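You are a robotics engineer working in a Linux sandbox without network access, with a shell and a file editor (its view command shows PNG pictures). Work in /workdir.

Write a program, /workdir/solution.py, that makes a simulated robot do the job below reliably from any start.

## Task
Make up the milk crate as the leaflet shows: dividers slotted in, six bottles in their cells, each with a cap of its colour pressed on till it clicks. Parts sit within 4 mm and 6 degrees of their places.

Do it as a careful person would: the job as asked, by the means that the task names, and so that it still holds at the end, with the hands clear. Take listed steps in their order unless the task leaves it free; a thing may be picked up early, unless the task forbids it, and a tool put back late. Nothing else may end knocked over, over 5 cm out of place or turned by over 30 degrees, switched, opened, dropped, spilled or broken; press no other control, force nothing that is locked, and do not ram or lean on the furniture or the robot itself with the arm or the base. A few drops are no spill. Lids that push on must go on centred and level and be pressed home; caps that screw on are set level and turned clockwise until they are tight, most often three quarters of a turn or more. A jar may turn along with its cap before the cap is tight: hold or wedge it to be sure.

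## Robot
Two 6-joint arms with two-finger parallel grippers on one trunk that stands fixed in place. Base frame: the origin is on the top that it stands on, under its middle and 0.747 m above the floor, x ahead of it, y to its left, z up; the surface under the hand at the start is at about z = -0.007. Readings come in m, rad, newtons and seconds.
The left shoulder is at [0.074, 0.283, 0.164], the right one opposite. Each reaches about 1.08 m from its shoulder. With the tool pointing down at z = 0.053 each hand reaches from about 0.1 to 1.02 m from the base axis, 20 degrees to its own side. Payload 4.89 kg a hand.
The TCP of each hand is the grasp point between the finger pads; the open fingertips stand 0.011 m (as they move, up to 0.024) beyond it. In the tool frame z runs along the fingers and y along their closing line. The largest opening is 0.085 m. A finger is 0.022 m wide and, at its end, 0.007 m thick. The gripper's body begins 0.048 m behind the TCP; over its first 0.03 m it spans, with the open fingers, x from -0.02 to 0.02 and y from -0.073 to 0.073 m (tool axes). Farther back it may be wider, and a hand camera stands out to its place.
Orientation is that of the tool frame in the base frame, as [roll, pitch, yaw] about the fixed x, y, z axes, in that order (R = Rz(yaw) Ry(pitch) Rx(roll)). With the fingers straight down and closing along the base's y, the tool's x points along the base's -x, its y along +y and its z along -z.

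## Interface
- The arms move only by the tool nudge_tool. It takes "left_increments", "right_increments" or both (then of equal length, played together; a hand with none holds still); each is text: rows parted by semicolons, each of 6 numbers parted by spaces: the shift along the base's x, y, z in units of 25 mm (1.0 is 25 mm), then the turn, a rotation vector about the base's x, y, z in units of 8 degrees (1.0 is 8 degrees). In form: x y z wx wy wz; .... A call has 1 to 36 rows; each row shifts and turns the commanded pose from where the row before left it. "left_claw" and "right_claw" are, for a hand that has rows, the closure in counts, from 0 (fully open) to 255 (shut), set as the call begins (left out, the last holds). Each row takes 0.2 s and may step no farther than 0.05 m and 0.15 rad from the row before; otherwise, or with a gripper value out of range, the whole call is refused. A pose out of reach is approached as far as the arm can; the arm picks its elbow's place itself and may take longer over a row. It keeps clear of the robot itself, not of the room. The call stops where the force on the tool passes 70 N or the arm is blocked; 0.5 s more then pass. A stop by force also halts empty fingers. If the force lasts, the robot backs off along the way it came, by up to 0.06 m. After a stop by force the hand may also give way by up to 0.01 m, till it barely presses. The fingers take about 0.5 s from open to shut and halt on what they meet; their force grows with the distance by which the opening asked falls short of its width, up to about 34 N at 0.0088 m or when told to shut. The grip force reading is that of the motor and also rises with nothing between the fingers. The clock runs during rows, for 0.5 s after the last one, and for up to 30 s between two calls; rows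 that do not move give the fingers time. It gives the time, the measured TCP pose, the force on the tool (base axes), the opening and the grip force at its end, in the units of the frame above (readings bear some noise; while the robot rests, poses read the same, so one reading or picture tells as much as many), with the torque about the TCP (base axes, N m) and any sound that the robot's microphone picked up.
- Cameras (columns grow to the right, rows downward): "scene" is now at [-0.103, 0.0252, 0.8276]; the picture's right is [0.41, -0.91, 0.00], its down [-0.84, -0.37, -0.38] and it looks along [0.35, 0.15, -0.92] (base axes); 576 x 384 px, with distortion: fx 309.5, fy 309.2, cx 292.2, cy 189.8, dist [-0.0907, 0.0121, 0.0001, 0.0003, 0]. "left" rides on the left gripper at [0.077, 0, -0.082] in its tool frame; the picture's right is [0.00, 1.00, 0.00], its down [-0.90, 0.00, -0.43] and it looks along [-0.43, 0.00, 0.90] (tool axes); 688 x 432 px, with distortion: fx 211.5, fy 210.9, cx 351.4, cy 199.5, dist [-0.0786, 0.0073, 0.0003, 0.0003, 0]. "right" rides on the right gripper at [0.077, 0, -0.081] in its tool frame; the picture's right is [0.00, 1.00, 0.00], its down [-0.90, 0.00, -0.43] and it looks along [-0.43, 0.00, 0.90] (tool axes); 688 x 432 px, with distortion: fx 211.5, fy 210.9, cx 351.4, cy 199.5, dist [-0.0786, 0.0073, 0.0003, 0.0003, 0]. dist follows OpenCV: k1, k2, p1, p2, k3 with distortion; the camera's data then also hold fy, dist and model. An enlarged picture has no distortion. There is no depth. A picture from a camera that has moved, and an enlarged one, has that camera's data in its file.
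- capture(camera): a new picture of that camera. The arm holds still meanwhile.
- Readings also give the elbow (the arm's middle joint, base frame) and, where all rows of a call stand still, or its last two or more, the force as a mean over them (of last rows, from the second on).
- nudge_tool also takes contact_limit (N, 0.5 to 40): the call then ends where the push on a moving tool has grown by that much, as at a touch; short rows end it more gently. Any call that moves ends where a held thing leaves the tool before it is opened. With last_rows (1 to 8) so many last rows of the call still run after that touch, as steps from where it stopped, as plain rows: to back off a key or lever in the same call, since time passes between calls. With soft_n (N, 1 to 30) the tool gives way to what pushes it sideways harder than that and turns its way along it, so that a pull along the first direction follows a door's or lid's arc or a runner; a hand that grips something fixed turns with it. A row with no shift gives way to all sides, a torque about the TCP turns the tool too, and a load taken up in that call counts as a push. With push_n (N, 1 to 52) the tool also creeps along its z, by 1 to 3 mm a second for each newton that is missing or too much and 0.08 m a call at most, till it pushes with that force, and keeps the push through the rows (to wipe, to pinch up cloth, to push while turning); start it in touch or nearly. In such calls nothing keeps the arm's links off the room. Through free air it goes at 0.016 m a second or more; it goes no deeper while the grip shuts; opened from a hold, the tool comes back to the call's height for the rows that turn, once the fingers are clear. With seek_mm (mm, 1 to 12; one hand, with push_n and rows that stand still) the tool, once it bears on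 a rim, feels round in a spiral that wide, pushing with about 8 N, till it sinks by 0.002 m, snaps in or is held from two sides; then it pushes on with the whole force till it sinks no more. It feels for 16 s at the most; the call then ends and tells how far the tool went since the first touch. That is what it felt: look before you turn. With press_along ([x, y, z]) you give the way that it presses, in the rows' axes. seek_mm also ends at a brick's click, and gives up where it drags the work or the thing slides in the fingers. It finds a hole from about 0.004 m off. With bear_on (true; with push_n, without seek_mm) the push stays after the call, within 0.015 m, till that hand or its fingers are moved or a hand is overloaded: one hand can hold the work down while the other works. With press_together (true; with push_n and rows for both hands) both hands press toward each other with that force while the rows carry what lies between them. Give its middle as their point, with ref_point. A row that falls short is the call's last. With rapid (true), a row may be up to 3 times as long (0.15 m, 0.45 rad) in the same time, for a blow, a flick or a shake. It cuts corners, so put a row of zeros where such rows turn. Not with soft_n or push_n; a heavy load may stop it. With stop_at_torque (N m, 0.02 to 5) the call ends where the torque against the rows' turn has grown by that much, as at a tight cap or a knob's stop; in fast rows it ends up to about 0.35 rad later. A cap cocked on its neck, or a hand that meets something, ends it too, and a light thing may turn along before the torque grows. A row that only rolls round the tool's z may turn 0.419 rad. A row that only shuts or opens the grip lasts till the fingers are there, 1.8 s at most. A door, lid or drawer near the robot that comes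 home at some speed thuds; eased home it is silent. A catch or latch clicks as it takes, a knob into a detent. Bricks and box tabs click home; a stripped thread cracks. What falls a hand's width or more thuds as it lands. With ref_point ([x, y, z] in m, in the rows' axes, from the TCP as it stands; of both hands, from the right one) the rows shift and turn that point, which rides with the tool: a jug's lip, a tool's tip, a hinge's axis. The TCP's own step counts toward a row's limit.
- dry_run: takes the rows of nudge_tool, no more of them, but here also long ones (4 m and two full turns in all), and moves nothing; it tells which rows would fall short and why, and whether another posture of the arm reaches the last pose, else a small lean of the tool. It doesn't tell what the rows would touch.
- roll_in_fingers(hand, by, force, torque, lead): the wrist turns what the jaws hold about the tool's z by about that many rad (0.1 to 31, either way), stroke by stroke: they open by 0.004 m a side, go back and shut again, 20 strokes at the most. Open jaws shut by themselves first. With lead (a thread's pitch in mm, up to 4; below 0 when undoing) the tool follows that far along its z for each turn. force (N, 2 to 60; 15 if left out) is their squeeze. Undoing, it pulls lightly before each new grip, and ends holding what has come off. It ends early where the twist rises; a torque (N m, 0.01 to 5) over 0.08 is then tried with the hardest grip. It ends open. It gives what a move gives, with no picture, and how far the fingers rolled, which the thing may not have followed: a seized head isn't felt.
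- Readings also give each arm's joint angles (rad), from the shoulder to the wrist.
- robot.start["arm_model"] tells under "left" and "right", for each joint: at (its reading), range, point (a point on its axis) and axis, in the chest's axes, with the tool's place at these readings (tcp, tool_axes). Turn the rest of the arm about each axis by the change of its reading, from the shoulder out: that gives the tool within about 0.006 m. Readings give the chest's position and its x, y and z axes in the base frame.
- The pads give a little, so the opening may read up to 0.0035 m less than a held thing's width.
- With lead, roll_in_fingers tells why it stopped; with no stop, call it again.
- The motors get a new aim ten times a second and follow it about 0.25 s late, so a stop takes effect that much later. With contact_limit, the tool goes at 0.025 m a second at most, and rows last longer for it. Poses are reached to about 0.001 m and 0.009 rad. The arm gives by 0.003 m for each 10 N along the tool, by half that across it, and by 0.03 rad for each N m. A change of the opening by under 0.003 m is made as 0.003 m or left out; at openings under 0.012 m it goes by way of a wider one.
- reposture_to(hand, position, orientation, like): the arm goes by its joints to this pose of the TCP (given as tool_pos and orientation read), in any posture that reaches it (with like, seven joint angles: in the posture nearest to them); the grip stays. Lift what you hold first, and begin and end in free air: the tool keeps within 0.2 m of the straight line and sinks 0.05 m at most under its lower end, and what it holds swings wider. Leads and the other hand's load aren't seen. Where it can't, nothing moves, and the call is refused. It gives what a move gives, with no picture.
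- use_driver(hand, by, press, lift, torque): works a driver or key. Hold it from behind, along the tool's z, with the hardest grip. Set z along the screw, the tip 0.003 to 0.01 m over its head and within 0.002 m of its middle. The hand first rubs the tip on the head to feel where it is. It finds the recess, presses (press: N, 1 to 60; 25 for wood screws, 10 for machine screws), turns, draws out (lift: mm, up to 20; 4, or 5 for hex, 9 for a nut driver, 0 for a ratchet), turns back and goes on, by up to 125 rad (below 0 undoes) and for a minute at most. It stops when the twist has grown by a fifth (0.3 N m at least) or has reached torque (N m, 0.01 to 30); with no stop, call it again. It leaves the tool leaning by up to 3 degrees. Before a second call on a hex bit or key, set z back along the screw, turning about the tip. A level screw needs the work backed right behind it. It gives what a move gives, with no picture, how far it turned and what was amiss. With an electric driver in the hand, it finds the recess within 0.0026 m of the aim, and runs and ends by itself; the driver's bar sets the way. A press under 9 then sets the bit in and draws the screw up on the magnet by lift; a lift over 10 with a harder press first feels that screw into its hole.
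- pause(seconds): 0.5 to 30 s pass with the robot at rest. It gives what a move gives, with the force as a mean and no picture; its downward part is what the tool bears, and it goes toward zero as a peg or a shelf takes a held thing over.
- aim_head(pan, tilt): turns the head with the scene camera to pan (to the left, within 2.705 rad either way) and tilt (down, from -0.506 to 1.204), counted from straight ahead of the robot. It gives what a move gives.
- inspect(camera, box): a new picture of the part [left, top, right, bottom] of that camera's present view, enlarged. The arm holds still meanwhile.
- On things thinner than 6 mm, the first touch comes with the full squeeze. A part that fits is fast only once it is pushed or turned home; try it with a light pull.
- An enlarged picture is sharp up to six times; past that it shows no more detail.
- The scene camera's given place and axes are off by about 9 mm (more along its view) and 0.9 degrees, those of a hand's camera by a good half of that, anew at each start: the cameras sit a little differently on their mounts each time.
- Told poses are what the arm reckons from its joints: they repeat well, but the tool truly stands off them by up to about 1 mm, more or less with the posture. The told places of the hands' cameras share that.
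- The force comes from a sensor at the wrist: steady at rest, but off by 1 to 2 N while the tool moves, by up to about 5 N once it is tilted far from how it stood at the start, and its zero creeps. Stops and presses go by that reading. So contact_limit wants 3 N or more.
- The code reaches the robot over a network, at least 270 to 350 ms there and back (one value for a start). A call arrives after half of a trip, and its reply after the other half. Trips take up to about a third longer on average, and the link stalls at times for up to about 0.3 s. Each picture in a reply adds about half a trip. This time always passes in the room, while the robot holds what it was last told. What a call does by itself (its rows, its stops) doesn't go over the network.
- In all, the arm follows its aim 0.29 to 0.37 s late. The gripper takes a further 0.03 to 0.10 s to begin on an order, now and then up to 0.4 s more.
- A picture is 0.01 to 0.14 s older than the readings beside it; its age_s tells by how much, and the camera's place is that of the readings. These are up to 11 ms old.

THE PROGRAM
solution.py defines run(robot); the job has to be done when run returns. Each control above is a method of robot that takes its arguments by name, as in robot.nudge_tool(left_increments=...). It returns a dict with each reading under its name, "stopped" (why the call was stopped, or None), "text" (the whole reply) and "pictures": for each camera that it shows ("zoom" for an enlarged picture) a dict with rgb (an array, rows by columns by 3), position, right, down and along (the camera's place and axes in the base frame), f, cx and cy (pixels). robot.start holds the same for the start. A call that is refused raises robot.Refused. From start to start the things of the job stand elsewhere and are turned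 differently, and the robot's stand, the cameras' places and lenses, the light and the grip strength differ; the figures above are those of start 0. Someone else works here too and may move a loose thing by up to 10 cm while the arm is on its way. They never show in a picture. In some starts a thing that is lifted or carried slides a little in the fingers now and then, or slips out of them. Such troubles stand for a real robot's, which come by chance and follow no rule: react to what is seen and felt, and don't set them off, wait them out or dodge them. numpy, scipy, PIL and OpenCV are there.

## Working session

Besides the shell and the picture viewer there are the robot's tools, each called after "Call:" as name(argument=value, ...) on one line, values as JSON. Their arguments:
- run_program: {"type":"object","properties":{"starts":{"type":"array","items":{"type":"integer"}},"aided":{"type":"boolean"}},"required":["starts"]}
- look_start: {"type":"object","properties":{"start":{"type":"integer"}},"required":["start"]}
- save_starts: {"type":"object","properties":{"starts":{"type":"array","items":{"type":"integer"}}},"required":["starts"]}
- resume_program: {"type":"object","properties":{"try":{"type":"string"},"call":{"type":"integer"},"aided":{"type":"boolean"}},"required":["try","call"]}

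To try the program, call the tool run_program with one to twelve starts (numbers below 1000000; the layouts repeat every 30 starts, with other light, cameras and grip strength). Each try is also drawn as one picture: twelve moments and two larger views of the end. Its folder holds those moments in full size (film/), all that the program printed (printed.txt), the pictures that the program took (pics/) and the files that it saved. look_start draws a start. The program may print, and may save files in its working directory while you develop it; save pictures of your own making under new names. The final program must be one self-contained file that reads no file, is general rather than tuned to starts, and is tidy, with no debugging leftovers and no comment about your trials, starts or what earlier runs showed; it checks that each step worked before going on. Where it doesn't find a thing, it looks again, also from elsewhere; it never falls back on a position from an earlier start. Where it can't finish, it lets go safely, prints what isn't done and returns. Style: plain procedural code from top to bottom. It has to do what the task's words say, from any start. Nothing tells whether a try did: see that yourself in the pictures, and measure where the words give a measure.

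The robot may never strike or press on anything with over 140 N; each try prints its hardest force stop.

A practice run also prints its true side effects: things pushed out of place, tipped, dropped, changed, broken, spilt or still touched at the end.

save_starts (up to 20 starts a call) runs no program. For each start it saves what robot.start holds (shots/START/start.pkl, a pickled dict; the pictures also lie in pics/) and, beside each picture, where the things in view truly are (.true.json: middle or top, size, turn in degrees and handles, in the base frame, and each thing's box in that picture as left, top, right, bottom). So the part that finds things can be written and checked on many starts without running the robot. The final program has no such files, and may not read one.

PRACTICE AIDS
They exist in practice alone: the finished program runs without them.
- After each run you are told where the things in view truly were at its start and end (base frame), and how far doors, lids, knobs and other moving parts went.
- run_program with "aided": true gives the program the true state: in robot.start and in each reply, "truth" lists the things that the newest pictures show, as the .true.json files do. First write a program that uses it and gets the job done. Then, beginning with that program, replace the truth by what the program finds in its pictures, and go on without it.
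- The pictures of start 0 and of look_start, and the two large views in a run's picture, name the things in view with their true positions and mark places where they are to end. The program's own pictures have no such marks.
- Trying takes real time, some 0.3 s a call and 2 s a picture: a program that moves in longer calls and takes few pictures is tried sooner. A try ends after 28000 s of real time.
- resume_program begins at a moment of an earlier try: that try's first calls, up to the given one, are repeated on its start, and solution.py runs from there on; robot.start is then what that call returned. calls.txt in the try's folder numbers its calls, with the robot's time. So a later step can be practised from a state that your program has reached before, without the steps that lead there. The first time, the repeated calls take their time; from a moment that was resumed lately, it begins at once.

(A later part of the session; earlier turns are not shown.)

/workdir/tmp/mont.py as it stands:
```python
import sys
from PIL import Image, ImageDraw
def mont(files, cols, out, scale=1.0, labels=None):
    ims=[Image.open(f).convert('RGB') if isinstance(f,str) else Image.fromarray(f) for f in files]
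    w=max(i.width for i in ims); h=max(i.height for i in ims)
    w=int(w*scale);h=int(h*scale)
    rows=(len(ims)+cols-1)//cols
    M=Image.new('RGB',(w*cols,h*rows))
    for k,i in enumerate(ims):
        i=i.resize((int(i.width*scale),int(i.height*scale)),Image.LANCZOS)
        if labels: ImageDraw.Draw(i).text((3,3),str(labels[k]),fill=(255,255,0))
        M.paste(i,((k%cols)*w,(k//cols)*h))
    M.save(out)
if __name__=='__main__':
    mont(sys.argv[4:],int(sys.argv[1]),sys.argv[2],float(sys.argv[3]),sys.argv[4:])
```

```bash
cd /workdir && cat dev/p0_head.py dev/p1_arm.py dev/p2_things.py dev/p3_plan.py
```

```text
"""Makes up the milk crate: slots the dividers in, stands the bottles in their cells and presses the caps on."""
import itertools
from types import SimpleNamespace

import cv2
import numpy as np
from scipy import ndimage
from scipy.optimize import least_squares
from scipy.sparse.csgraph import dijkstra
from scipy.spatial.transform import Rotation

# ---------------------------------------------------------------- the arms' geometry

HANDS = ("left", "right")
OTHER = {"left": "right", "right": "left"}
MIRROR = {"left": np.array([1.0, -1.0, 1.0]), "right": np.ones(3)}  # the left arm mirrors the right one
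UP = np.array([0.0, 0.0, 1.0])
SHOULDER = np.array([0.06, -0.42, 0.164])  # where the right arm's first two axes cross
UPPER_ARM, FOREARM, SIDESTEP, WRIST, HAND = 0.425, 0.392, 0.134, 0.1, 0.242
JOINT_LOW = np.array([-2.9, -1.6, 0.25, -1.1, 0.35, -3.0])
JOINT_HIGH = np.array([2.9, 1.9, 2.8, 4.7, 2.8, 3.0])
FULL_GAP = 0.085


def unit(v):
    return v / np.maximum(np.linalg.norm(v, axis=-1, keepdims=True), 1e-12)


def turn(rotation_vector):
    return Rotation.from_rotvec(rotation_vector).as_matrix()


def turn_between(start, end):
    return Rotation.from_matrix(end @ np.swapaxes(start, -1, -2)).as_rotvec()


def heading(angle):
    return np.array([np.cos(angle), np.sin(angle), 0.0])


def tool_axes(yaw, tilt=0.0):
    """Fingers down with the camera on the side `yaw`; `tilt` swings the fingertips toward that side."""
    x = heading(yaw)
    return np.stack([x, np.cross(-UP, x), -UP], 1) @ turn([0.0, tilt, 0.0])


def forward(hand, joints):
    """TCP, tool axes and the links as capsules (start, end, radius) for one or many sets of joint angles."""
    q1, q2, q3, q4, q5, q6 = np.moveaxis(np.asarray(joints, float), -1, 0)[..., None]
    out = np.concatenate([np.cos(q1), np.sin(q1), 0 * q1], -1)
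    side = np.concatenate([-np.sin(q1), np.cos(q1), 0 * q1], -1)
    pitch = q2 + q3 - q4 + np.pi / 2
    upper, fore, wrist, hang = (np.sin(a) * out + np.cos(a) * UP for a in (q2, q2 + q3, pitch, pitch + np.pi / 2))
    z = hang * np.sin(q5) + side * np.cos(q5)
    x = -wrist * np.cos(q6) - np.cross(z, wrist) * np.sin(q6)
    shoulder = SHOULDER + 0 * out
    elbow = shoulder + UPPER_ARM * upper
    cuff = elbow + FOREARM * fore
    knuckle = cuff + SIDESTEP * side + WRIST * wrist
    links = [(shoulder - 0.15 * UP, shoulder + 0.01 * side, 0.076),
             (shoulder + 0.138 * side - 0.004 * upper, elbow + 0.138 * side, 0.081),
             (elbow + 0.007 * side, cuff + 0.007 * side, 0.06),
             (cuff, cuff + 0.127 * side, 0.05),
             (knuckle - 0.1 * wrist, knuckle, 0.05),
             (knuckle, knuckle + 0.14 * z, 0.046)]
    m = MIRROR[hand]
    x, z = x * m, z * m
    return knuckle * m + HAND * z, np.stack([x, np.cross(z, x), z], -1), [(a * m, b * m, r) for a, b, r in links]


def inverse(hand, position, axes):
    """Joint angles (elbow up, wrist outward) for one or many poses; NaN where the pose is out of reach."""
    m = MIRROR[hand]
    x, z = axes[..., 0] * m, axes[..., 2] * m
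    knuckle = position * m - HAND * z - SHOULDER
    with np.errstate(invalid="ignore", divide="ignore"):
        q1 = np.arctan2(knuckle[..., 1], knuckle[..., 0])
        q1 = q1 - np.arcsin(SIDESTEP / np.hypot(knuckle[..., 0], knuckle[..., 1]))
        q1 = (q1 + np.pi) % (2 * np.pi) - np.pi
        out = np.stack([np.cos(q1), np.sin(q1), 0 * q1], -1)
        side = np.cross(UP, out)
        q5 = np.arccos(np.sum(z * side, -1))
        wrist = unit(np.cross(z, side))
        cuff = knuckle - WRIST * wrist
        reach, rise = np.sum(cuff * out, -1), cuff[..., 2]
        q3 = np.arccos((reach ** 2 + rise ** 2 - UPPER_ARM ** 2 - FOREARM ** 2) / (2 * UPPER_ARM * FOREARM))
        q2 = np.arctan2(reach, rise) - np.arctan2(FOREARM * np.sin(q3), UPPER_ARM + FOREARM * np.cos(q3))
        q4 = q2 + q3 + np.arctan2(wrist[..., 2], np.sum(wrist * out, -1))
        q6 = np.arctan2(-np.sum(x * np.cross(z, wrist), -1), -np.sum(x * wrist, -1))
    return np.stack([q1, q2, q3, q4, q5, q6], -1)


def claw_count(gap):
    return int(round(255 * (1 - np.clip(gap / FULL_GAP, 0, 1))))


def tip_length(gap):
    """How far the fingertips stand beyond the TCP: the linkage pushes them out as it closes."""
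    return float(np.sqrt(0.057 ** 2 - (gap / 2 - 0.005) ** 2) - 0.032)


def hand_balls(gap):
    """The fingers, their linkage and the camera as balls (x, y, z, radius) in the tool frame."""
    tip, y = tip_length(gap), gap / 2
    balls = [(0.08, 0, -0.092, 0.022), (0.05, 0, -0.1, 0.012)]
    for s in (-1, 1):
        for x in (-0.0075, 0.0, 0.0075):
            balls += [(x, s * (y + 0.004), tip - 0.004, 0.004), (x, s * (y + 0.005), tip - 0.014, 0.005),
                      (x, s * (y + 0.007), tip - 0.026, 0.007)]
        for x in (-0.009, 0.009):
            balls += [(x, s * (y + 0.011), tip - 0.044, 0.01), (x, s * (y + 0.024), tip - 0.052, 0.01),
                      (x, s * (y / 2 + 0.038), tip / 2 - 0.068, 0.012), (x, s * (y / 3 + 0.043), -0.08, 0.014)]
    return np.array(balls)


def segment_distance(points, start, end):
    along, offset = end - start, points - start
    share = np.clip(np.sum(offset * along, -1) / np.maximum(np.sum(along * along, -1), 1e-12), 0, 1)
    return np.linalg.norm(offset - share[..., None] * along, axis=-1)


# ---------------------------------------------------------------- the things of the job
# A thing is a record with a kind, a colour and a pose. Its frame lies in the middle of its foot, z up, x along it.

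CRATE = np.array([0.204, 0.14, 0.066])
WALL = 0.008  # the crate's walls and floor, and the rack's floor
CELL = 0.064
BOARDS = {"long divider": np.array([0.186, 0.004, 0.074]), "short divider": np.array([0.122, 0.004, 0.074])}
RACK_PITCH = 0.045
BOTTLE_RADIUS, BOTTLE_HEIGHT, NECK_RADIUS = 0.028, 0.146, 0.018
CAP_RADIUS, CAP_HEIGHT = 0.022, 0.014
SHEET_WIDTH, SHEET_LENGTH, SHEET_SLOPE = 0.42, 0.32, 0.96
LEVEL = np.eye(3)
SHEET_AXES = turn([SHEET_SLOPE, 0.0, 0.0])


def block(size, foot=0.0):
    return False, np.array([0.0, 0.0, foot + size[2] / 2]), LEVEL, np.array(size) / 2


def drum(radius, foot, top):
    return True, np.array([0.0, 0.0, (foot + top) / 2]), LEVEL, np.array([radius, radius, (top - foot) / 2])


# What each kind fills, as solids (is round, middle, axes, half sizes).
SOLIDS = {
    "crate": [block(CRATE)],
    "rack": [block([0.12, 0.12, 0.024])],
    "leaflet": [(False, SHEET_AXES[:, 1] * SHEET_LENGTH / 2, SHEET_AXES, np.array([0.215, 0.165, 0.005]))],
    "long divider": [block(BOARDS["long divider"])],
    "short divider": [block(BOARDS["short divider"])],
    "bottle": [drum(BOTTLE_RADIUS, 0, 0.105), drum(0.023, 0.105, 0.12), drum(NECK_RADIUS, 0.12, BOTTLE_HEIGHT)],
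    "cap": [drum(CAP_RADIUS, 0, CAP_HEIGHT)],
}
MAST = [
    drum(0.046, 0.0, 0.075),
    block([0.18, 0.046, 0.025], 0.075),
    (True, np.array([-0.0875, 0.0, 0.45]), turn([0.0, -0.245, 0.0]), np.array([0.02, 0.02, 0.37])),
    (False, np.array([-0.13, 0.0, 0.84]), LEVEL, np.array([0.08, 0.1, 0.07])),
]
BASE_PLATES = [(False, np.array([0.06, y, 0.0]), LEVEL, np.array([0.09, 0.09, 0.004])) for y in (-0.42, 0.42)]


def new_thing(kind, position, axes=LEVEL, colour=None):
    return SimpleNamespace(kind=kind, colour=colour, position=np.array(position, float), axes=axes, placed=False)


def yaw_of(axes):
    return np.arctan2(axes[1, 0], axes[0, 0])


def in_base(thing, points):
    return thing.position + np.asarray(points) @ thing.axes.T


def solids_of(things):
    return [(is_round, in_base(thing, middle), thing.axes @ axes, half)
            for thing in things for is_round, middle, axes, half in SOLIDS[thing.kind]]


def solid_distance(points, solids):
    """The distance from each point to the nearest of the solids (below zero inside)."""
    nearest = np.full(points.shape[:-1], 9.0)
    for is_round, middle, axes, half in solids:
        x, y, z = np.moveaxis(np.abs((points - middle) @ axes), -1, 0)
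        beyond = [np.hypot(x, y) - half[0], z - half[2]] if is_round else [x - half[0], y - half[1], z - half[2]]
        outside = np.sqrt(sum(np.maximum(b, 0) ** 2 for b in beyond))
        nearest = np.minimum(nearest, outside + np.minimum(np.max(beyond, 0), 0))
    return nearest


def load_balls(kind, hold):
    """A thing that is held at this pose in the tool frame, as balls (x, y, z, radius)."""
    if kind in BOARDS:
        half = BOARDS[kind][0] / 2 - 0.003
        balls = [(x, 0, z, 0.003) for x in np.linspace(-half, half, 9) for z in (0.003, 0.037, 0.071)]
    elif kind == "bottle":
        balls = [(0, 0, z, BOTTLE_RADIUS) for z in (0.028, 0.05, 0.07, 0.09)] + [(0, 0, 0.13, 0.02)]
        balls += [(*(0.022 * heading(a) + 0.006 * UP), 0.006) for a in np.arange(8) * np.pi / 4]
    else:
        balls = [(*(0.015 * heading(a) + 0.007 * UP), 0.007) for a in np.arange(8) * np.pi / 4]
    balls = np.array(balls)
    return np.c_[in_base(hold, balls[:, :3]), balls[:, 3]]


# ---------------------------------------------------------------- planning free ways

BALLS_PER_LINK = (0, 10, 9, 4, 3, 6)
LINK_OF_BALL = np.repeat(np.arange(6), BALLS_PER_LINK)
TRAVEL_MARGIN, SHOULDER_MARGIN, ROBOT_MARGIN = 0.025, 0.014, 0.011
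NO_LOAD = np.zeros((0, 4))


def arm_balls(hand, joints, tool_balls):
    """Middles (poses, balls, 3) and radii of the balls that cover the arm and what rides on its tool."""
    position, axes, links = forward(hand, np.atleast_2d(joints))
    middles = [a + (b - a) * t for (a, b, _), n in zip(links, BALLS_PER_LINK) for t in np.linspace(0, 1, n)]
    riding = position[:, None] + tool_balls[:, :3] @ np.swapaxes(axes, 1, 2)
    radii = np.r_[np.repeat([r for _, _, r in links], BALLS_PER_LINK), tool_balls[:, 3]]
    return np.concatenate([np.stack(middles, 1), riding], 1), radii, links


def room_left(hand, joints, tool_balls, solids, floor):
    """For each pose and ball: the room to the solids and the floor, and the room to spare to the robot itself."""
    middles, radii, links = arm_balls(hand, joints, tool_balls)
    link = np.r_[LINK_OF_BALL, np.full(len(tool_balls), 6)]
    room = np.minimum(solid_distance(middles, solids + BASE_PLATES), middles[..., 2] - floor)
    foot, top, radius = forward(OTHER[hand], np.zeros(6))[2][0]
    spare = np.minimum(segment_distance(middles, foot, top) - radius - ROBOT_MARGIN,
                       solid_distance(middles, MAST) - 0.02)
    for own, first in ((0, 3), (1, 4), (2, 6)):
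        start, end, radius = links[own]
        distance = segment_distance(middles[:, link >= first], start[:, None], end[:, None]) - radius - ROBOT_MARGIN
        spare[:, link >= first] = np.minimum(spare[:, link >= first], distance)
    return room - radii, spare - radii


def within_limits(joints):
    """Whether the joints are inside their ranges, with the wrist well out from the shoulder's axis."""
    q2, q3, q4 = joints[..., 1], joints[..., 2], joints[..., 3]
    reach = UPPER_ARM * np.sin(q2) + FOREARM * np.sin(q2 + q3) + WRIST * np.cos(q2 + q3 - q4)
    return np.all((joints > JOINT_LOW) & (joints < JOINT_HIGH), -1) & (reach > 0.07)


def arms_apart(hand, middles, radii, other_joints):
    """The room to spare between the balls of one arm, in each of its poses, and the other arm."""
    position, axes, links = forward(OTHER[hand], other_joints)
    links = links[1:] + [(position + axes @ [0.02, 0, -0.08], position - 0.045 * axes[:, 2], 0.115)]
    return np.min([(segment_distance(middles, a, b) - r - radii).min(-1) for a, b, r in links], 0) - ROBOT_MARGIN


def fill_in(corners, step):
    """Joint angles along straight legs between the corners, at most `step` apart."""
    legs = [np.linspace(a, b, int(np.abs(b - a).max() / step) + 2)[1:] for a, b in zip(corners, corners[1:])]
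    return np.concatenate([[corners[0]]] + legs)


def swing_range(hand, swing, solids):
    """How far the first joint can turn either way from `swing`: the shoulder sweeps lower than a bottle's top."""
    swings = swing + np.outer([-1, 1], np.arange(0, 6, 0.02))
    shoulder, _, radius = forward(hand, swings[..., None] * np.eye(6)[0])[2][1]
    room = solid_distance(shoulder, solids) - radius
    steps = np.cumprod(room >= min(SHOULDER_MARGIN, room[0, 0] - 0.001), axis=1).sum(1) - 1
    return swings[0, steps[0]] - 0.01, swings[1, steps[1]] + 0.01


def find_route(job, hand, start, goal, tool_balls, solids, other_joints=None):
    """Corners of a free way in joint angles, or None. No ball needs more room than it has at the two ends."""
    def slack(joints):
        room, spare = room_left(hand, joints, tool_balls, solids, job.table)
        room[:, :2] += TRAVEL_MARGIN - SHOULDER_MARGIN + 0.003
        columns = [room - TRAVEL_MARGIN, spare]
        if other_joints is not None:
            columns.append(arms_apart(hand, *arm_balls(hand, joints, tool_balls)[:2], other_joints)[:, None])
        return np.concatenate(columns, 1)

    def free(joints):
        level = forward(hand, joints)[1][:, 2] @ axes[0, 2] > least_level
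        return level & np.all(slack(joints) >= allowed, 1)

    least, most = swing_range(hand, start[0], solids)
    if not least <= goal[0] <= most:
        return None
    ends = np.array([start, goal])
    positions, axes, _ = forward(hand, ends)
    allowed = np.minimum(slack(ends).min(0) - 0.002, 0)
    keeps_level = len(tool_balls) > len(hand_balls(0)) and axes[0, 2] @ axes[1, 2] > 0.98
    least_level = 0.95 if keeps_level else -1.0
    if free(fill_in(ends, 0.03)).all():
        return ends

    chance = np.random.default_rng(0)
    stops = [(p + rise * UP, a) for p, a in zip(positions, axes) for rise in (0.03, 0.07, 0.12, 0.2)]
    stops += [(p - back * a[:, 2], a) for p, a in zip(positions, axes) for back in (0.05, 0.1)]
    for share in chance.uniform(-0.1, 1.1, 150):
        position, between, _ = forward(hand, start + np.clip(share, 0, 1) * (goal - start))
        spin = yaw_of(between) - yaw_of(axes[0]) + chance.normal(0, 0.4)
        stops.append((position + chance.normal([0, 0, 0.1], [0.09, 0.09, 0.07]),
                      turn(spin * UP) @ axes[0] if keeps_level else between))
    stops = inverse(hand, *map(np.array, zip(*stops)))
    stops = stops[within_limits(stops)]
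    corners = np.concatenate([ends, stops[free(stops)][:40] if len(stops) else stops])
    cost = effort(corners[:, None], corners) + 0.15
    checked = set()
    for _ in range(150):
        before = dijkstra(cost, indices=1, return_predecessors=True)[1]
        if before[0] < 0:
            return None
        way = [0]
        while way[-1] != 1:
            way.append(before[way[-1]])
        for leg in zip(way, way[1:]):
            if leg not in checked and not free(fill_in(corners[list(leg)], 0.03)).all():
                cost[leg] = cost[leg[::-1]] = np.inf
                break
            checked.add(leg)
        else:
            return corners[way]
    return None


def effort(start, goal):
    return np.linalg.norm((goal - start) * [1, 1, 1, 0.5, 0.5, 0.35], axis=-1)


def way_aside(job, hand, swept, tool_balls):
    """A route that takes the other arm clear of these poses of `hand`, or as nearly clear as it can get."""
    other, solids = OTHER[hand], solids_of(job.things)
    now = joints_of(job, other)
    middles, radii, _ = arm_balls(hand, swept, tool_balls[::3])
    apart_now = arms_apart(hand, middles, radii, now).min()
    if apart_now > 0.02:
        return now[None]
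    least, most = np.clip(swing_range(other, now[0], solids), -2.0, 1.6)
    rests = [np.array([swing, lean, bend, lean + bend, np.pi / 2, np.clip(now[5], -1.5, 1.5)])
             for swing in np.linspace(least, most, 12)
             for lean, bend in ((-0.45, 1.75), (-0.8, 1.5), (-0.45, 0.9), (0.2, 1.2))]
    apart = np.array([arms_apart(hand, middles, radii, rest).min() for rest in rests])
    merit = np.minimum(apart, 0.05) - 0.005 * effort(np.array(rests), [-0.3, -0.45, 1.75, 1.3, np.pi / 2, 0])
    for index in np.argsort(-merit)[:12]:
        if apart[index] > apart_now + 0.002:
            route = find_route(job, other, now, rests[index], riding_balls(job, other), solids, joints_of(job, hand))
            if route is not None:
                return route
    return now[None]


def plan_way(job, hand, start, poses, tool_balls, solids):
    """Routes for the other arm, out of the way, and for this one, to the first of the poses; or None."""
    route = find_route(job, hand, start, poses[0], tool_balls, solids)
    if route is None:
        return None
    swept = np.concatenate([fill_in(route, 0.1), poses])
    aside = way_aside(job, hand, swept, tool_balls)
    apart = arms_apart(hand, *arm_balls(hand, swept, tool_balls)[:2], aside[-1])
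    if apart[-len(poses):].min() < 0:
        return None
    if apart.min() < 0.005:
        route = find_route(job, hand, start, poses[0], tool_balls, solids, aside[-1])
    return None if route is None else (aside, route)
```

```bash
cd /workdir && cat dev/p4_move.py dev/p7_grip.py dev/x6.py
```

```text
# ---------------------------------------------------------------- moving


def tool_pose(job, hand):
    angles = job.reading[hand + "_orientation"]
    return np.array(job.reading[hand + "_tool_pos"]), Rotation.from_euler("xyz", angles).as_matrix()


def joints_of(job, hand):
    return inverse(hand, *job.aim[hand])


def finger_gap(job, hand):
    return job.reading[hand + "_finger_gap"]


def riding_balls(job, hand):
    return np.r_[hand_balls(finger_gap(job, hand)), job.load[hand]]


def play(job, hand, positions, axes, gap=None, **options):
    """Send the tool through the poses, one a row. Tells whether it got to the last one."""
    if gap is not None:
        options[hand + "_claw"] = claw_count(gap)
    positions = np.concatenate([[job.aim[hand][0]], positions])
    axes = np.concatenate([[job.aim[hand][1]], axes])
    rows = np.c_[np.diff(positions, axis=0) / 0.025, turn_between(axes[:-1], axes[1:]) / np.radians(8)]
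    for first in range(0, len(rows), 36):
        text = "; ".join(" ".join(f"{value:.4f}" for value in row) for row in rows[first:first + 36])
        job.reading = job.robot.nudge_tool(**{hand + "_increments": text}, **options)
        job.heard += str(job.reading.get("heard", ""))
        position, now = tool_pose(job, hand)
        if job.reading["stopped"] or "out of reach" in job.reading["text"]:
            job.aim[hand] = position, now
            if "as much as was asked" in job.reading["text"]:
                line = unit(positions[-1] - positions[0])
                job.aim[hand] = positions[0] + line * (line @ (position - positions[0])), axes[-1]
            return False
    job.aim[hand] = positions[-1], axes[-1]
    return True


def glide(job, hand, position, axes=None, step=0.035, **options):
    """Move the tool in a straight line."""
    start, start_axes = job.aim[hand]
    spin = np.zeros(3) if axes is None else turn_between(start_axes, axes)
    rows = int(max(np.linalg.norm(position - start) / step, np.linalg.norm(spin) / 0.12)) + 1
    shares = np.arange(1, rows + 1)[:, None] / rows
    return play(job, hand, start + shares * (position - start), turn(shares * spin) @ start_axes, **options)


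def set_fingers(job, hand, gap, rows=2):
    position, axes = job.aim[hand]
    play(job, hand, [position] * rows, [axes] * rows, gap)


def follow(job, hand, route, gap=None):
    """Drive along a planned route, easing in and out of each leg."""
    if len(route) < 2:
        return True
    joints = []
    for start, end in zip(route, route[1:]):
        fine = np.linspace(start, end, 41)
        positions, axes, _ = forward(hand, fine)
        rows = np.max([np.linalg.norm(np.diff(positions, axis=0), axis=1) / 0.046,
                       np.linalg.norm(turn_between(axes[:-1], axes[1:]), axis=1) / 0.14,
                       np.abs(np.diff(fine, axis=0)).max(1) / 0.2 + 1e-6], 0)
        rows = np.r_[0, np.cumsum(rows)]
        marks = np.cumsum(np.r_[0.5, np.ones(int(rows[-1])), 0.5])
        joints += [start + share * (end - start)
                   for share in np.interp(marks / marks[-1] * rows[-1], rows, np.linspace(0, 1, 41))]
    arrived = play(job, hand, *forward(hand, np.array(joints))[:2], gap)
    # The commanded pose is never told, so the reckoning of it is drawn toward the readings in free air.
    (aim, aim_axes), (position, axes) = job.aim[hand], tool_pose(job, hand)
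    job.aim[hand] = aim + 0.3 * (position - aim), turn(0.3 * turn_between(aim_axes, axes)) @ aim_axes
    return arrived


def travel(job, hand, position, axes, gap=None, then=()):
    """Go by a free way to the pose, with room made for going on to the positions `then`. Tells whether it got there."""
    balls = np.r_[hand_balls(max(gap or 0, finger_gap(job, hand))), job.load[hand]]
    now, solids = joints_of(job, hand), solids_of(job.things)
    poses = inverse(hand, np.array([position, *then]), axes)
    if not within_limits(poses).all():
        return False
    room, spare = room_left(hand, [now, poses[0]], balls, solids, job.table)
    if spare[1].min() < -0.003 or np.any(room[1] < np.minimum(room[0] - 0.002, 0.002)):
        return False
    plan = plan_way(job, hand, now, poses, balls, solids)
    return plan is not None and follow(job, OTHER[hand], plan[0]) and follow(job, hand, plan[1], gap)


# ---------------------------------------------------------------- choosing grips
# A hold is the pose of a thing in the tool frame. A grip is a hand, a hold, and the tool poses that lead to it.

WIDTH = {"long divider": 0.004, "short divider": 0.004, "bottle": 2 * NECK_RADIUS, "cap": 2 * CAP_RADIUS}
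CRUISE = 0.18  # over the table: higher than all that stands on it
HOVER = 0.06


def is_upright(thing):
    return thing.axes[2, 2] > 0.9


def new_hold(tilt, height, width, depth, aside=0.0):
    """The pads pinch the thing's axis at `height`, `depth` behind their tips and `aside` from their middle."""
    axes = tool_axes(0.0, tilt).T
    position = np.array([aside, 0.0, tip_length(width) - depth]) - height * axes[:, 2]
    return SimpleNamespace(position=position, axes=axes, width=width, tilt=tilt)


def holds_for(thing):
    width = WIDTH[thing.kind]
    if thing.kind in BOARDS:
        # A short divider is held off its middle, where it crosses the long one.
        return [new_hold(0.0, 0.056, width, 0.02, 0.0 if thing.kind == "long divider" else 0.022)]
    if thing.kind == "cap":
        return [new_hold(tilt, 0.0075, width, 0.005 - 0.004 * abs(tilt), -0.006 * np.sign(tilt))
                for tilt in (0, 0.25, -0.25, 0.5, -0.5, 0.75, -0.75)]
    if is_upright(thing):
        return [new_hold(tilt, 0.135, width, 0.012) for tilt in (0, 0.3, -0.3, 0.6, -0.6, 0.9, -0.9, 1.2)]
    return [new_hold(tilt, 0.08, 2 * BOTTLE_RADIUS, 0.014) for tilt in (-1.0, -0.8, -1.25, -1.5)]


def tool_poses(kind, position, axes, hold):
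    """The tool poses at which the held thing has this pose, or one that is alike."""
    spins = np.arange(0, 2 * np.pi - 0.01, np.pi if kind in BOARDS else np.pi / 12)
    tool = axes @ turn(spins[:, None] * UP) @ hold.axes.T
    return position - tool @ hold.position, tool


def clearance(job, hand, positions, axes, balls, solids):
    """For each tool pose the least room to the things about; -1 where the arm can't take that pose."""
    joints = inverse(hand, positions, axes)
    result = np.full(len(joints), -1.0)
    able = within_limits(joints)
    if able.any():
        room, spare = room_left(hand, joints[able], balls, solids, job.table - 0.02)
        room[:, :len(LINK_OF_BALL)] -= 0.008
        result[able] = np.where(spare.min(1) > 0, room.min(1), -1.0)
    return result


def obstacles(job, thing):
    """The solids that the hand has to keep off while it takes or sets this thing."""
    homes = ("crate", "rack", *BOARDS) if thing.kind in BOARDS else ()
    return solids_of([other for other in job.things if other is not thing and other.kind not in homes])


def highest(job, hand, position, axes, balls, solids, most):
    """The highest place, up to `most` above this one, that the tool can go straight up to."""
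    line = position + np.linspace(0, max(most, 0), 12)[:, None] * UP
    room = clearance(job, hand, line, axes, balls, solids)
    return line[max(np.sum(np.cumprod(room > min(room[0] - 0.002, 0.004))) - 1, 0)]


def grips_on(job, thing):
    """The grips that have room at the thing, the best first."""
    grips, solids = [], obstacles(job, thing)
    for hand, hold in itertools.product(HANDS, holds_for(thing)):
        opening = min(hold.width + 0.022, FULL_GAP)
        positions, axes = tool_poses(thing.kind, thing.position, thing.axes, hold)
        offsets = [0, -0.5 * HOVER * axes[..., 2], -HOVER * axes[..., 2], 0.03 * UP]
        room = np.min([clearance(job, hand, positions + offset, axes, hand_balls(opening), solids)
                       for offset in offsets], 0)
        joints = inverse(hand, positions, axes)
        least, most = swing_range(hand, joints_of(job, hand)[0], solids_of(job.things))
        able = (room > 0.003) & (np.abs(axes[:, 2, 1]) < 0.15) & (joints[:, 0] > least) & (joints[:, 0] < most)
        costs = (4 * abs(hold.tilt - holds_for(thing)[0].tilt) + 100 * np.maximum(0.018 - room, 0)
                 + 0.3 * effort(joints_of(job, hand), joints) + np.maximum(1.2 - joints[:, 2], 0))
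        grips += [SimpleNamespace(thing=thing, hand=hand, hold=hold, opening=opening, position=positions[i],
                                  axes=axes[i], cost=costs[i]) for i in np.flatnonzero(able)]
    return sorted(grips, key=lambda grip: grip.cost)


def settings(job, grip, goal, start):
    """The tool poses that set the held thing at the goal, the best first, each with the place to come down from."""
    thing, hand, hold = grip.thing, grip.hand, grip.hold
    positions, axes = tool_poses(thing.kind, goal.position, goal.axes, hold)
    rise = max(job.table + CRUISE - goal.position[2], 0.08)
    balls, solids = hand_balls(hold.width + 0.012), obstacles(job, thing)
    room = np.min([clearance(job, hand, positions + height * UP, axes, balls, solids)
                   for height in (0, 0.03, rise)], 0)
    joints = inverse(hand, positions, axes)
    least, most = swing_range(hand, start[0], solids)
    costs = 100 * np.maximum(0.015 - room, 0) + 0.5 * effort(start, joints)
    return [(positions[i], axes[i], positions[i] + rise * UP)
            for i in np.argsort(costs) if room[i] > 0.002 and least < joints[i, 0] < most]


def can_carry(job, grip, goal):
    """Whether the hand has a free way to the grip and on to the goal. Notes where it comes from and lifts to."""
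    hand, thing = grip.hand, grip.thing
    balls, near = hand_balls(grip.opening), obstacles(job, thing)
    loaded = np.r_[hand_balls(grip.hold.width), load_balls(thing.kind, grip.hold)]
    hover = grip.position - HOVER * grip.axes[:, 2]
    grip.lookout = highest(job, hand, hover, grip.axes, balls, near, job.table + CRUISE + 0.025 - hover[2])
    grip.lifted = highest(job, hand, grip.position, grip.axes, loaded, near,
                          max(job.table + CRUISE - thing.position[2], 0.03))
    poses = inverse(hand, np.array([grip.lookout, grip.position, grip.lifted]), grip.axes)
    ends = settings(job, grip, goal, poses[2])
    if not ends or grip.lifted[2] < grip.position[2] + 0.015:
        return False
    position, axes, over = ends[0]
    others = solids_of([other for other in job.things if other is not thing])
    return (plan_way(job, hand, joints_of(job, hand), poses, balls, solids_of(job.things)) is not None and
            plan_way(job, hand, poses[2], inverse(hand, np.array([over, position]), axes), loaded, others) is not None)


def choose_grip(job, errands):
    """The best grip that serves one of the errands (thing, goal), with its goal; None where there is none."""
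    options = [(grip, goal) for thing, goal in errands for grip in grips_on(job, thing)]
    options.sort(key=lambda option: option[0].cost - urgency(option[0].thing))
    return next(((grip, goal) for grip, goal in options if can_carry(job, grip, goal)), None)


def urgency(thing):
    """A bottle that stands within the sweep of a shoulder hinders that arm, so it goes first."""
    distance = min(np.linalg.norm((thing.position - SHOULDER * MIRROR[hand])[:2]) for hand in HANDS)
    return 100 * max(0.25 - distance, 0) if thing.kind == "bottle" and is_upright(thing) else 0.0


import pickle,time
LOG=[]
def truth_things(truth):
    T=[]
    for t in truth:
        k=[k for k in ('cap','bottle','crate','long divider','short divider') if k in t['name']]
        if not k: continue
        n=t['name']; col='green' if 'semi' in n or 'green' in n else 'blue' if 'whole' in n or 'blue' in n else 'red' if k[0] in('cap','bottle') else None
        R=turn(np.radians(t['yaw'])*UP); p=np.array(t['centre'])-t['size'][2]/2*UP
        if t['tilt']>45:
            R=R@turn([np.pi/2,0,0]); p=np.array(t['centre'])-R[:,2]*t['size'][2]/2
        o=new_thing(k[0],p,R,col); o.tilt=t['tilt']; o.centre=np.array(t['centre']); T.append(o)
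    return T
def proj(pic,P):
    d=np.array(P)-pic['position']; x=d@pic['right']/(d@pic['along']); y=d@pic['down']/(d@pic['along'])
    k=pic.get('dist',np.zeros(5)); r2=x*x+y*y; g=1+k[0]*r2+k[1]*r2*r2
    return np.stack([pic['f']*x*g+pic['cx'],pic.get('fy',pic['f'])*y*g+pic['cy']],-1)
def shot(job,h,tag,pts=None,**extra):
    r=job.robot.capture(camera=h); ps=[r['pictures'][h]]
    if pts is not None:
        u=proj(ps[0],pts); b=np.r_[np.maximum(u.min(0)-12,0),np.minimum(u.max(0)+12,[688,432])]
        ps.append(job.robot.inspect(camera=h,box=[int(v) for v in b])['pictures']['zoom'])
    for p in ps: LOG.append(dict(p,rgb=cv2.imencode('.png',p['rgb'])[1],camera=h,tag=tag,truth=r['truth'],t=job.reading['t'],tool={g:tool_pose(job,g) for g in HANDS},joints={g:joints_of(job,g) for g in HANDS},gap={g:finger_gap(job,g) for g in HANDS},**extra))
    return truth_things(r['truth'])
def ball(c,r): return c+np.array(list(itertools.product((-r,r),(-r,r),(0,))))
def sync(job,T,skip=None):
    for t in job.things:
        c=[o for o in T if o.kind==t.kind and o.colour==t.colour and not any(x is not t and x.kind==t.kind and np.linalg.norm(x.position-o.position)<0.015 for x in job.things)]
        if c:
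            o=min(c,key=lambda o:np.linalg.norm(o.position-t.position)); d=np.linalg.norm(o.position-t.position)
            if d<0.13:
                if d>0.004 or abs(np.sin(yaw_of(o.axes)-yaw_of(t.axes)))>0.05 and t.kind not in('cap','bottle'): say(job,'MOVED',t.kind,t.colour,t.position.round(3),o.position.round(3),o.tilt,np.degrees(yaw_of(o.axes)-yaw_of(t.axes)).round())
                t.position,t.axes=o.position,o.axes
def say(job,*a): print('%6.1f'%job.reading['t'],*[('touch' if 'as much as was asked' in str(x) else x) for x in a])
def nearest_pose(job,hand,kind,position,axes,hold):
    if kind in BOARDS:
        P,A=tool_poses(kind,position,axes,hold); i=np.argmax(A[:,:,0]@job.aim[hand][1][:,0]); return P[i],A[i]
    y=job.aim[hand][1][:,1]; A=tool_axes(np.arctan2(y[1],y[0])+np.pi/2,hold.tilt)
    return position-A@hold.position,A
def feel(job,hand,position,force=5,step=0.005):
    ok=glide(job,hand,position,step=step,contact_limit=force)
    if not ok: say(job,'stop',job.reading['stopped'],(tool_pose(job,hand)[0]-position).round(4),np.round(job.reading[hand+'_force'],1))
    return np.linalg.norm(tool_pose(job,hand)[0]-position)
def inhand(job,hand,T,thing,hold,tag):
    p,R=tool_pose(job,hand); c=[o for o in T if o.kind==thing.kind and o.colour==thing.colour]
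    if not c: say(job,tag,'not seen'); return np.zeros(3)
    h={'bottle':.073,'cap':.007}.get(thing.kind,.037); e=hold.position+hold.axes[:,2]*h
    o=min(c,key=lambda o:np.linalg.norm(o.centre-p-R@e)); d=R.T@(o.centre-p)-e
    say(job,tag,'SLIP' if np.linalg.norm(d)>0.003 or o.tilt>1 else '',(d*1000).round(1),'tilt',o.tilt,'gap',finger_gap(job,hand),'F',np.round(job.reading[hand+'_force'],1),np.round(job.reading[hand+'_torque'],3))
    return d
def transfer(job,g,place):
    h,t=g.hand,g.thing; crate=job.crate; top={'bottle':.146,'cap':.014}.get(t.kind,.074); rad={'bottle':.04,'cap':.04}.get(t.kind,.1)
    say(job,'---',t.kind,t.colour,h,g.hold.tilt,t.position.round(3))
    if not travel(job,h,g.lookout,g.axes,g.opening,[g.position,g.lifted]): say(job,'travel failed',job.reading['text'][:200]); return False
    was=t.position; sync(job,shot(job,h,'lookout',kind=t.kind,at=t.position))
    if np.linalg.norm(was-t.position)>0.012: return False
    p,A=nearest_pose(job,h,t.kind,t.position,t.axes,g.hold); glide(job,h,p-HOVER*A[:,2],A)
    sync(job,shot(job,h,'hover',ball(t.position+top*UP,rad),kind=t.kind,at=t.position))
    if np.linalg.norm(was-t.position)>0.012: glide(job,h,g.lookout); return False
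    if feel(job,h,p)>0.004: sync(job,shot(job,h,'blocked')); glide(job,h,p-HOVER*A[:,2]); return False
    set_fingers(job,h,0,3)
    if abs(finger_gap(job,h)-g.hold.width)>0.003:
        say(job,'bad grip',finger_gap(job,h)); set_fingers(job,h,g.opening); glide(job,h,p-HOVER*A[:,2]); sync(job,shot(job,h,'missed')); return False
    job.things=[o for o in job.things if o is not t]; job.load[h]=load_balls(t.kind,g.hold)
    def lost(where):
        if abs(finger_gap(job,h)-g.hold.width)<0.003 and not job.reading['stopped']: return False
        say(job,'LOST',where,job.reading['stopped'],job.reading.get('heard'),finger_gap(job,h),tool_pose(job,h)[0],'grip at',p.round(3))
        job.reading=job.robot.pause(seconds=1.5); job.load[h]=NO_LOAD
        T=shot(job,h,'lost'); q=job.aim[h][0].copy(); q[2]=max(q[2],0.3); glide(job,h,q,gap=0.085); T=shot(job,h,'lost')+T
        c=[o for o in T if o.kind==t.kind and o.colour==t.colour and not any(x.kind==t.kind and np.linalg.norm(x.position-o.position)<0.015 for x in job.things)]
        for o in c[:1]: say(job,'now',o.centre,o.tilt); job.things.append(o)
        sync(job,T); return True
    glide(job,h,p+0.025*UP,step=0.01) and glide(job,h,p+g.lifted-g.position)
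    if lost('lift'): return False
    inhand(job,h,shot(job,h,'lifted',kind=t.kind,hold=vars(g.hold)),t,g.hold,'lifted')
    goal=new_thing(t.kind,in_base(crate,place.position),crate.axes@place.axes,t.colour)
    for pos,A,over in settings(job,g,goal,joints_of(job,h)):
        if travel(job,h,over,A,then=[pos]): break
        if lost('carry'): return False
    else: say(job,'no way'); raise StopIteration
    cpts=in_base(crate,[[a*0.102,b*0.07,z] for a in(-1,1) for b in(-1,1) for z in (0.066,)])
    for attempt in range(5):
        T=shot(job,h,'over',np.r_[cpts if t.kind!='cap' else ball(goal.position,.03),ball(tool_pose(job,h)[0],0.025)] if attempt==0 else None,kind=t.kind,hold=vars(g.hold)); sync(job,T); d=inhand(job,h,T,t,g.hold,'over')
        goal=new_thing(t.kind,in_base(crate,place.position),crate.axes@place.axes,t.colour)
        if t.kind=='cap': goal.position=min((o.position for o in job.things if o.kind=='bottle'),key=lambda q:np.linalg.norm(q-goal.position))+0.136*UP
        pos,A=nearest_pose(job,h,t.kind,goal.position,goal.axes,g.hold)
        pos=pos-A@(d*[1,0,1])+[0,0,0] if np.linalg.norm(d)>0.002 else pos
        if attempt: pos=pos+0.0015*heading(attempt*np.pi/2+yaw_of(crate.axes))
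        clear=0.02 if t.kind=='cap' else 0.085
        glide(job,h,np.r_[pos[:2],job.aim[h][0][2]],A) and glide(job,h,pos+clear*UP,step=0.02)
        if lost('down'): return False
        inhand(job,h,shot(job,h,'near',ball(tool_pose(job,h)[0],rad) if attempt==0 else None,kind=t.kind,hold=vars(g.hold)),t,g.hold,'near')
        say(job,'err',((tool_pose(job,h)[0]-job.aim[h][0])*1000).round(1),turn_between(job.aim[h][1],tool_pose(job,h)[1]).round(4))
        short=feel(job,h,pos-0.004*UP,5,0.004 if t.kind!='cap' else 0.002)
        job.reading['stopped']=None
        if lost('insert'): return False
        if short<0.009: break
        shot(job,h,'stuck',kind=t.kind,hold=vars(g.hold)); glide(job,h,pos+0.11*UP,step=0.02)
    else: say(job,'cannot insert'); raise StopIteration
    if t.kind=='cap':
        job.heard=''; glide(job,h,job.aim[h][0]-0.007*UP,step=0.002); say(job,'press in grip',job.heard,np.round(job.reading[h+'_force'],1),(tool_pose(job,h)[0]-pos).round(4))
        glide(job,h,job.aim[h][0]+0.005*UP)
    set_fingers(job,h,g.hold.width+0.012); job.load[h]=NO_LOAD
    goal.placed=True; job.things.append(goal)
    glide(job,h,pos+0.06*UP,step=0.015)
    if t.kind=='cap' and 'snap' not in job.heard:
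        y=A[:,1]; A=tool_axes(np.arctan2(y[1],y[0])+np.pi/2); q=goal.position+(0.014+tip_length(0.016))*UP
        glide(job,h,q+0.04*UP,A,gap=0.016); glide(job,h,q+0.012*UP); feel(job,h,q-0.004*UP,5,0.003)
        for f in (35,50):
            play(job,h,[job.aim[h][0]]*6,[A]*6,push_n=f); say(job,'push',f,job.heard,np.round(job.reading[h+'_force'],1),(tool_pose(job,h)[0]-q).round(4),job.reading['text'][:150].replace('\n',' '))
            job.aim[h]=tool_pose(job,h)[0],A
            if 'snap' in job.heard: break
        glide(job,h,q+0.06*UP,step=0.015); say(job,'after push err',((tool_pose(job,h)[0]-job.aim[h][0])*1000).round(1))
    sync(job,shot(job,h,'placed',kind=t.kind)); say(job,'placed',(crate.axes.T@(goal.position-crate.position)-place.position).round(4))
    q=job.aim[h][0].copy(); q[2]=max(q[2],0.21); glide(job,h,q)
    return True
def run(robot):
    job=SimpleNamespace(robot=robot,reading=robot.start,heard='',table=-0.005,things=[],load={h:NO_LOAD for h in HANDS})
    job.aim={h:tool_pose(job,h) for h in HANDS}
    def note(T):
        for o in T:
            if not any(x.kind==o.kind and np.linalg.norm(x.position-o.position)<0.02 for x in job.things): job.things.append(o)
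    note(truth_things(robot.start['truth']))
    try:
        for h in HANDS:
            p=job.aim[h][0].copy(); p[2]=0.38; glide(job,h,p,step=0.045)
            q=joints_of(job,h); g=np.array([q[0],-0.2,1.63,1.43-0.25,np.pi/2,0.0])
            follow(job,h,np.array([q,g]))
        job.reading=robot.aim_head(pan=0.0,tilt=1.2)
        for c in ('scene',)+HANDS: note(shot(job,c,'A'))
        crate=job.crate=[t for t in job.things if t.kind=='crate'][0]; job.table=crate.position[2]
        for h in ('right',):
            m=MIRROR[h]; s=m[1]
            for tag,xy,yaw,tl in (('in',(0.14,-0.10),-np.pi/2,0.3),('mid',(0.46,-0.12),np.pi,0.4)):
                if travel(job,h,np.array([*xy,0.38])*m,tool_axes(yaw*s,tl)): note(shot(job,h,tag))
        def G(k,c,x,y,z,a=0): return new_thing(k,[x,y,z],turn(a*UP),c)
        cols=list(zip(('blue','green','red'),(-.064,0,.064)))
        steps=[[G('long divider',None,0,0,.008)],[G('short divider',None,x,0,.008,np.pi/2) for x in(-.032,.032)]]+[[G('bottle',c,x,y,.008) for c,x in cols] for y in(.032,-.032)]+[[G('cap',c,x,y,.144) for c,x in cols for y in(.032,-.032)]]
        for todo in steps:
            for _ in range(len(todo)+5):
                if not todo: break
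                E=[]
                for pl in todo:
                    goal=new_thing(pl.kind,in_base(crate,pl.position),crate.axes@pl.axes); goal.place=pl
                    if pl.kind=='cap' and not any(o.kind=='bottle' and np.linalg.norm((o.position-goal.position)[:2])<0.01 for o in job.things): continue
                    E+=[(t,goal) for t in job.things if not t.placed and t.kind==pl.kind and t.colour==pl.colour and is_upright(t)]
                r=choose_grip(job,E)
                if r is None: say(job,'no grip'); break
                if transfer(job,r[0],r[1].place): todo[:]=[x for x in todo if x is not r[1].place]
            if todo and todo[0].kind in BOARDS: break
    except StopIteration: pass
    except Exception:
        import traceback; print(traceback.format_exc())
    pickle.dump(LOG,open('log.pkl','wb'))
    print('\n'*3000)
```

```bash
cd /workdir && cat tmp/dv.py dev/x4.py; ls runs/014_start8 runs/014_start8/film; ls runs/014_start8/pics | head -20
```

```text
import json,cv2,numpy as np,glob,pickle,os,sys
from PIL import Image
np.set_printoptions(precision=4,suppress=True,linewidth=200)
def load(f):
    j=json.load(open(f.replace('.png','.json'))); p={k:(np.array(v) if isinstance(v,list) else v) for k,v in j.items()}
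    p['rgb']=np.array(Image.open(f).convert('RGB')); return p
def proj0(pic,P):
    d=np.array(P)-pic['position']; z=d@pic['along']; x=d@pic['right']/z; y=d@pic['down']/z
    k=pic.get('dist',np.zeros(5)); r2=x*x+y*y; g=1+k[0]*r2+k[1]*r2*r2
    return np.stack([pic['f']*x*g+pic['cx'],pic.get('fy',pic['f'])*y*g+pic['cy']],-1)
def plane_img(pic,o,ax,ay,w,h,res,grid=0.05):
    U,V=np.meshgrid(np.arange(w)*res,np.arange(h)*res)
    P=np.array(o)+U[...,None]*np.array(ax)+V[...,None]*np.array(ay)
    im=cv2.remap(pic['rgb'],proj0(pic,P).astype(np.float32),None,cv2.INTER_LINEAR)
    if grid:
        n=int(round(grid/res)); im[::n,::3]=(255,255,0); im[::3,::n]=(255,255,0)
    return im
def save(im,f='tmp/m1.png'): Image.fromarray(im).save(f)
def load_survey(d):
    log,truth=pickle.load(open(d+'/survey.pkl','rb'))
    for v in log: v['rgb']=cv2.imdecode(v['rgb'],1)
    return log,truth
sys.path.insert(0,'/workdir/tmp')
from mont import mont
def load_log(d):
    log=pickle.load(open(d+'/log.pkl','rb'))
    for v in log: v['rgb']=cv2.imdecode(v['rgb'],1)
    return log
def parts(*n):
    for k in n: exec(open(glob.glob(f'/workdir/dev/p{k}_*.py')[0]).read(),globals())
SURVEYS=[d for d in sorted(glob.glob('/workdir/runs/00[89]_start*')+glob.glob('/workdir/runs/010_start*'),key=lambda d:int(d.split('start')[1])) if os.path.exists(d+'/survey.pkl')]
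import pickle,time
def proj(pic,P):
    d=np.array(P)-pic['position']; x=d@pic['right']/(d@pic['along']); y=d@pic['down']/(d@pic['along'])
    k=pic.get('dist',np.zeros(5)); r2=x*x+y*y; g=1+k[0]*r2+k[1]*r2*r2
    return np.stack([pic['f']*x*g+pic['cx'],pic.get('fy',pic['f'])*y*g+pic['cy']],-1)
def run(robot):
    job=SimpleNamespace(robot=robot,reading=robot.start,heard='',table=-0.005,things=[],load={h:NO_LOAD for h in HANDS})
    job.aim={h:tool_pose(job,h) for h in HANDS}
    truth={}; log=[]
    def note(r):
        for t in r.get('truth',[]): truth[(t['name'],round(t['centre'][0],2),round(t['centre'][1],2))]=t
        job.things=[]
        for t in truth.values():
            k=[k for k in ('cap','bottle','crate','rack','long divider','short divider') if k in t['name']]
            if k: job.things.append(new_thing(k[0],[*t['centre'][:2],t['foot_top_z'][0]-(0.07 if t['tilt']>45 else 0)],turn(np.radians(t['yaw'])*UP)))
    def shot(h,tag,pts=None):
        r=robot.capture(camera=h); p=r['pictures'][h]; note(r)
        if pts is not None:
            u=proj(p,pts); b=np.r_[np.maximum(u.min(0)-12,0),np.minimum(u.max(0)+12,[688,432])]
            p=robot.inspect(camera=h,box=[int(v) for v in b])['pictures']['zoom']
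        log.append(dict(p,camera=h,tag=tag,tool={g:tool_pose(job,g) for g in HANDS},joints={g:joints_of(job,g) for g in HANDS},gap={g:finger_gap(job,g) for g in HANDS}))
    note(robot.start)
    for h in HANDS:
        p=job.aim[h][0].copy(); p[2]=0.38; glide(job,h,p,step=0.045)
        q=joints_of(job,h); g=np.array([q[0],-0.2,1.63,1.43-0.25,np.pi/2,0.0])
        follow(job,h,np.array([q,g]))
    job.reading=robot.aim_head(pan=0.0,tilt=1.2)
    shot('scene','A')
    for h in HANDS: shot(h,'A')
    for h in ('right','left'):
        m=MIRROR[h]; s=m[1]
        for tag,xy,yaw,tl in (('out',(0.25,-0.66),np.pi/2,0.45),('in',(0.14,-0.10),-np.pi/2,0.3),('mid',(0.46,-0.12),np.pi,0.4)):
            poses=[((np.array([*xy,0.38])*(1-k)+k*np.array([0.45,-0.3,0.38]))*m,tool_axes(yaw*s,tl)) for k in (0,0.25,0.5,0.75)]
            ok=travel(job,h,poses); print(h,tag,ok,job.aim[h][0].round(3),job.reading['t'])
            if ok: shot(h,tag)
        crate=[t for t in job.things if t.kind=='crate'][0]
        pts=in_base(crate,[[a*0.102,b*0.07,z] for a in(-1,1) for b in(-1,1) for z in (0,0.066)])
        c=crate.position+0.066*UP; q1=inverse(h,c,tool_axes(np.pi))[0]
        for dy,tilt,dist in ((-1.6,0,0.25),(0,0.45,0.3),(1.6,0,0.25),(2.7,0.0,0.3)):
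            poses=[]
            for extra in (0,0.04,0.08,0.12):
                R=tool_axes(np.pi+s*(q1+dy),tilt)
                poses.append((c-R@(np.array([0.077,0,-0.082])+(dist+extra)*np.array([-0.2,0,0.98])),R))
            ok=travel(job,h,poses); print(h,'cal',ok,job.aim[h][0].round(3),job.reading['t'])
            if ok: shot(h,'cal',pts)
        if h=='right':
            d=[t for t in job.things if t.kind=='long divider'][0]; sh=[t for t in job.things if t.kind=='short divider']
            c=np.mean([t.position for t in sh+[d]],0)+0.074*UP
            R=tool_axes(yaw_of(d.axes))
            ok=travel(job,h,[(c-R@(np.array([0.077,0,-0.082])+dist*np.array([-0.1,0,0.98])),R) for dist in (0.22,0.26,0.3)])
            if ok: shot(h,'rack',c+np.array([[a*0.1,b*0.1,0] for a in(-1,1) for b in(-1,1)]))
    for v in log: v['rgb']=cv2.imencode('.png',v['rgb'])[1]
    pickle.dump((log,list(truth.values())),open('survey.pkl','wb'))
    print('\n'*3000)
runs/014_start8:
calls.txt
film
film.png
log.pkl
pics
printed.txt
solution.py

runs/014_start8/film:
00_0s.png
01_10s.png
02_15s.png
03_30s.png
04_41s.png
05_55s.png
06_60s.png
07_72s.png
08_87s.png
09_99s.png
10_105s.png
11_114s.png
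000_left.json
000_left.png
000_right.json
000_right.png
000_scene.json
000_scene.png
007_scene.json
007_scene.png
008_left.json
008_left.png
009_right.json
009_right.png
011_right.json
011_right.png
014_right.json
014_right.png
017_right.json
017_right.png
019_right.json
019_right.png
```

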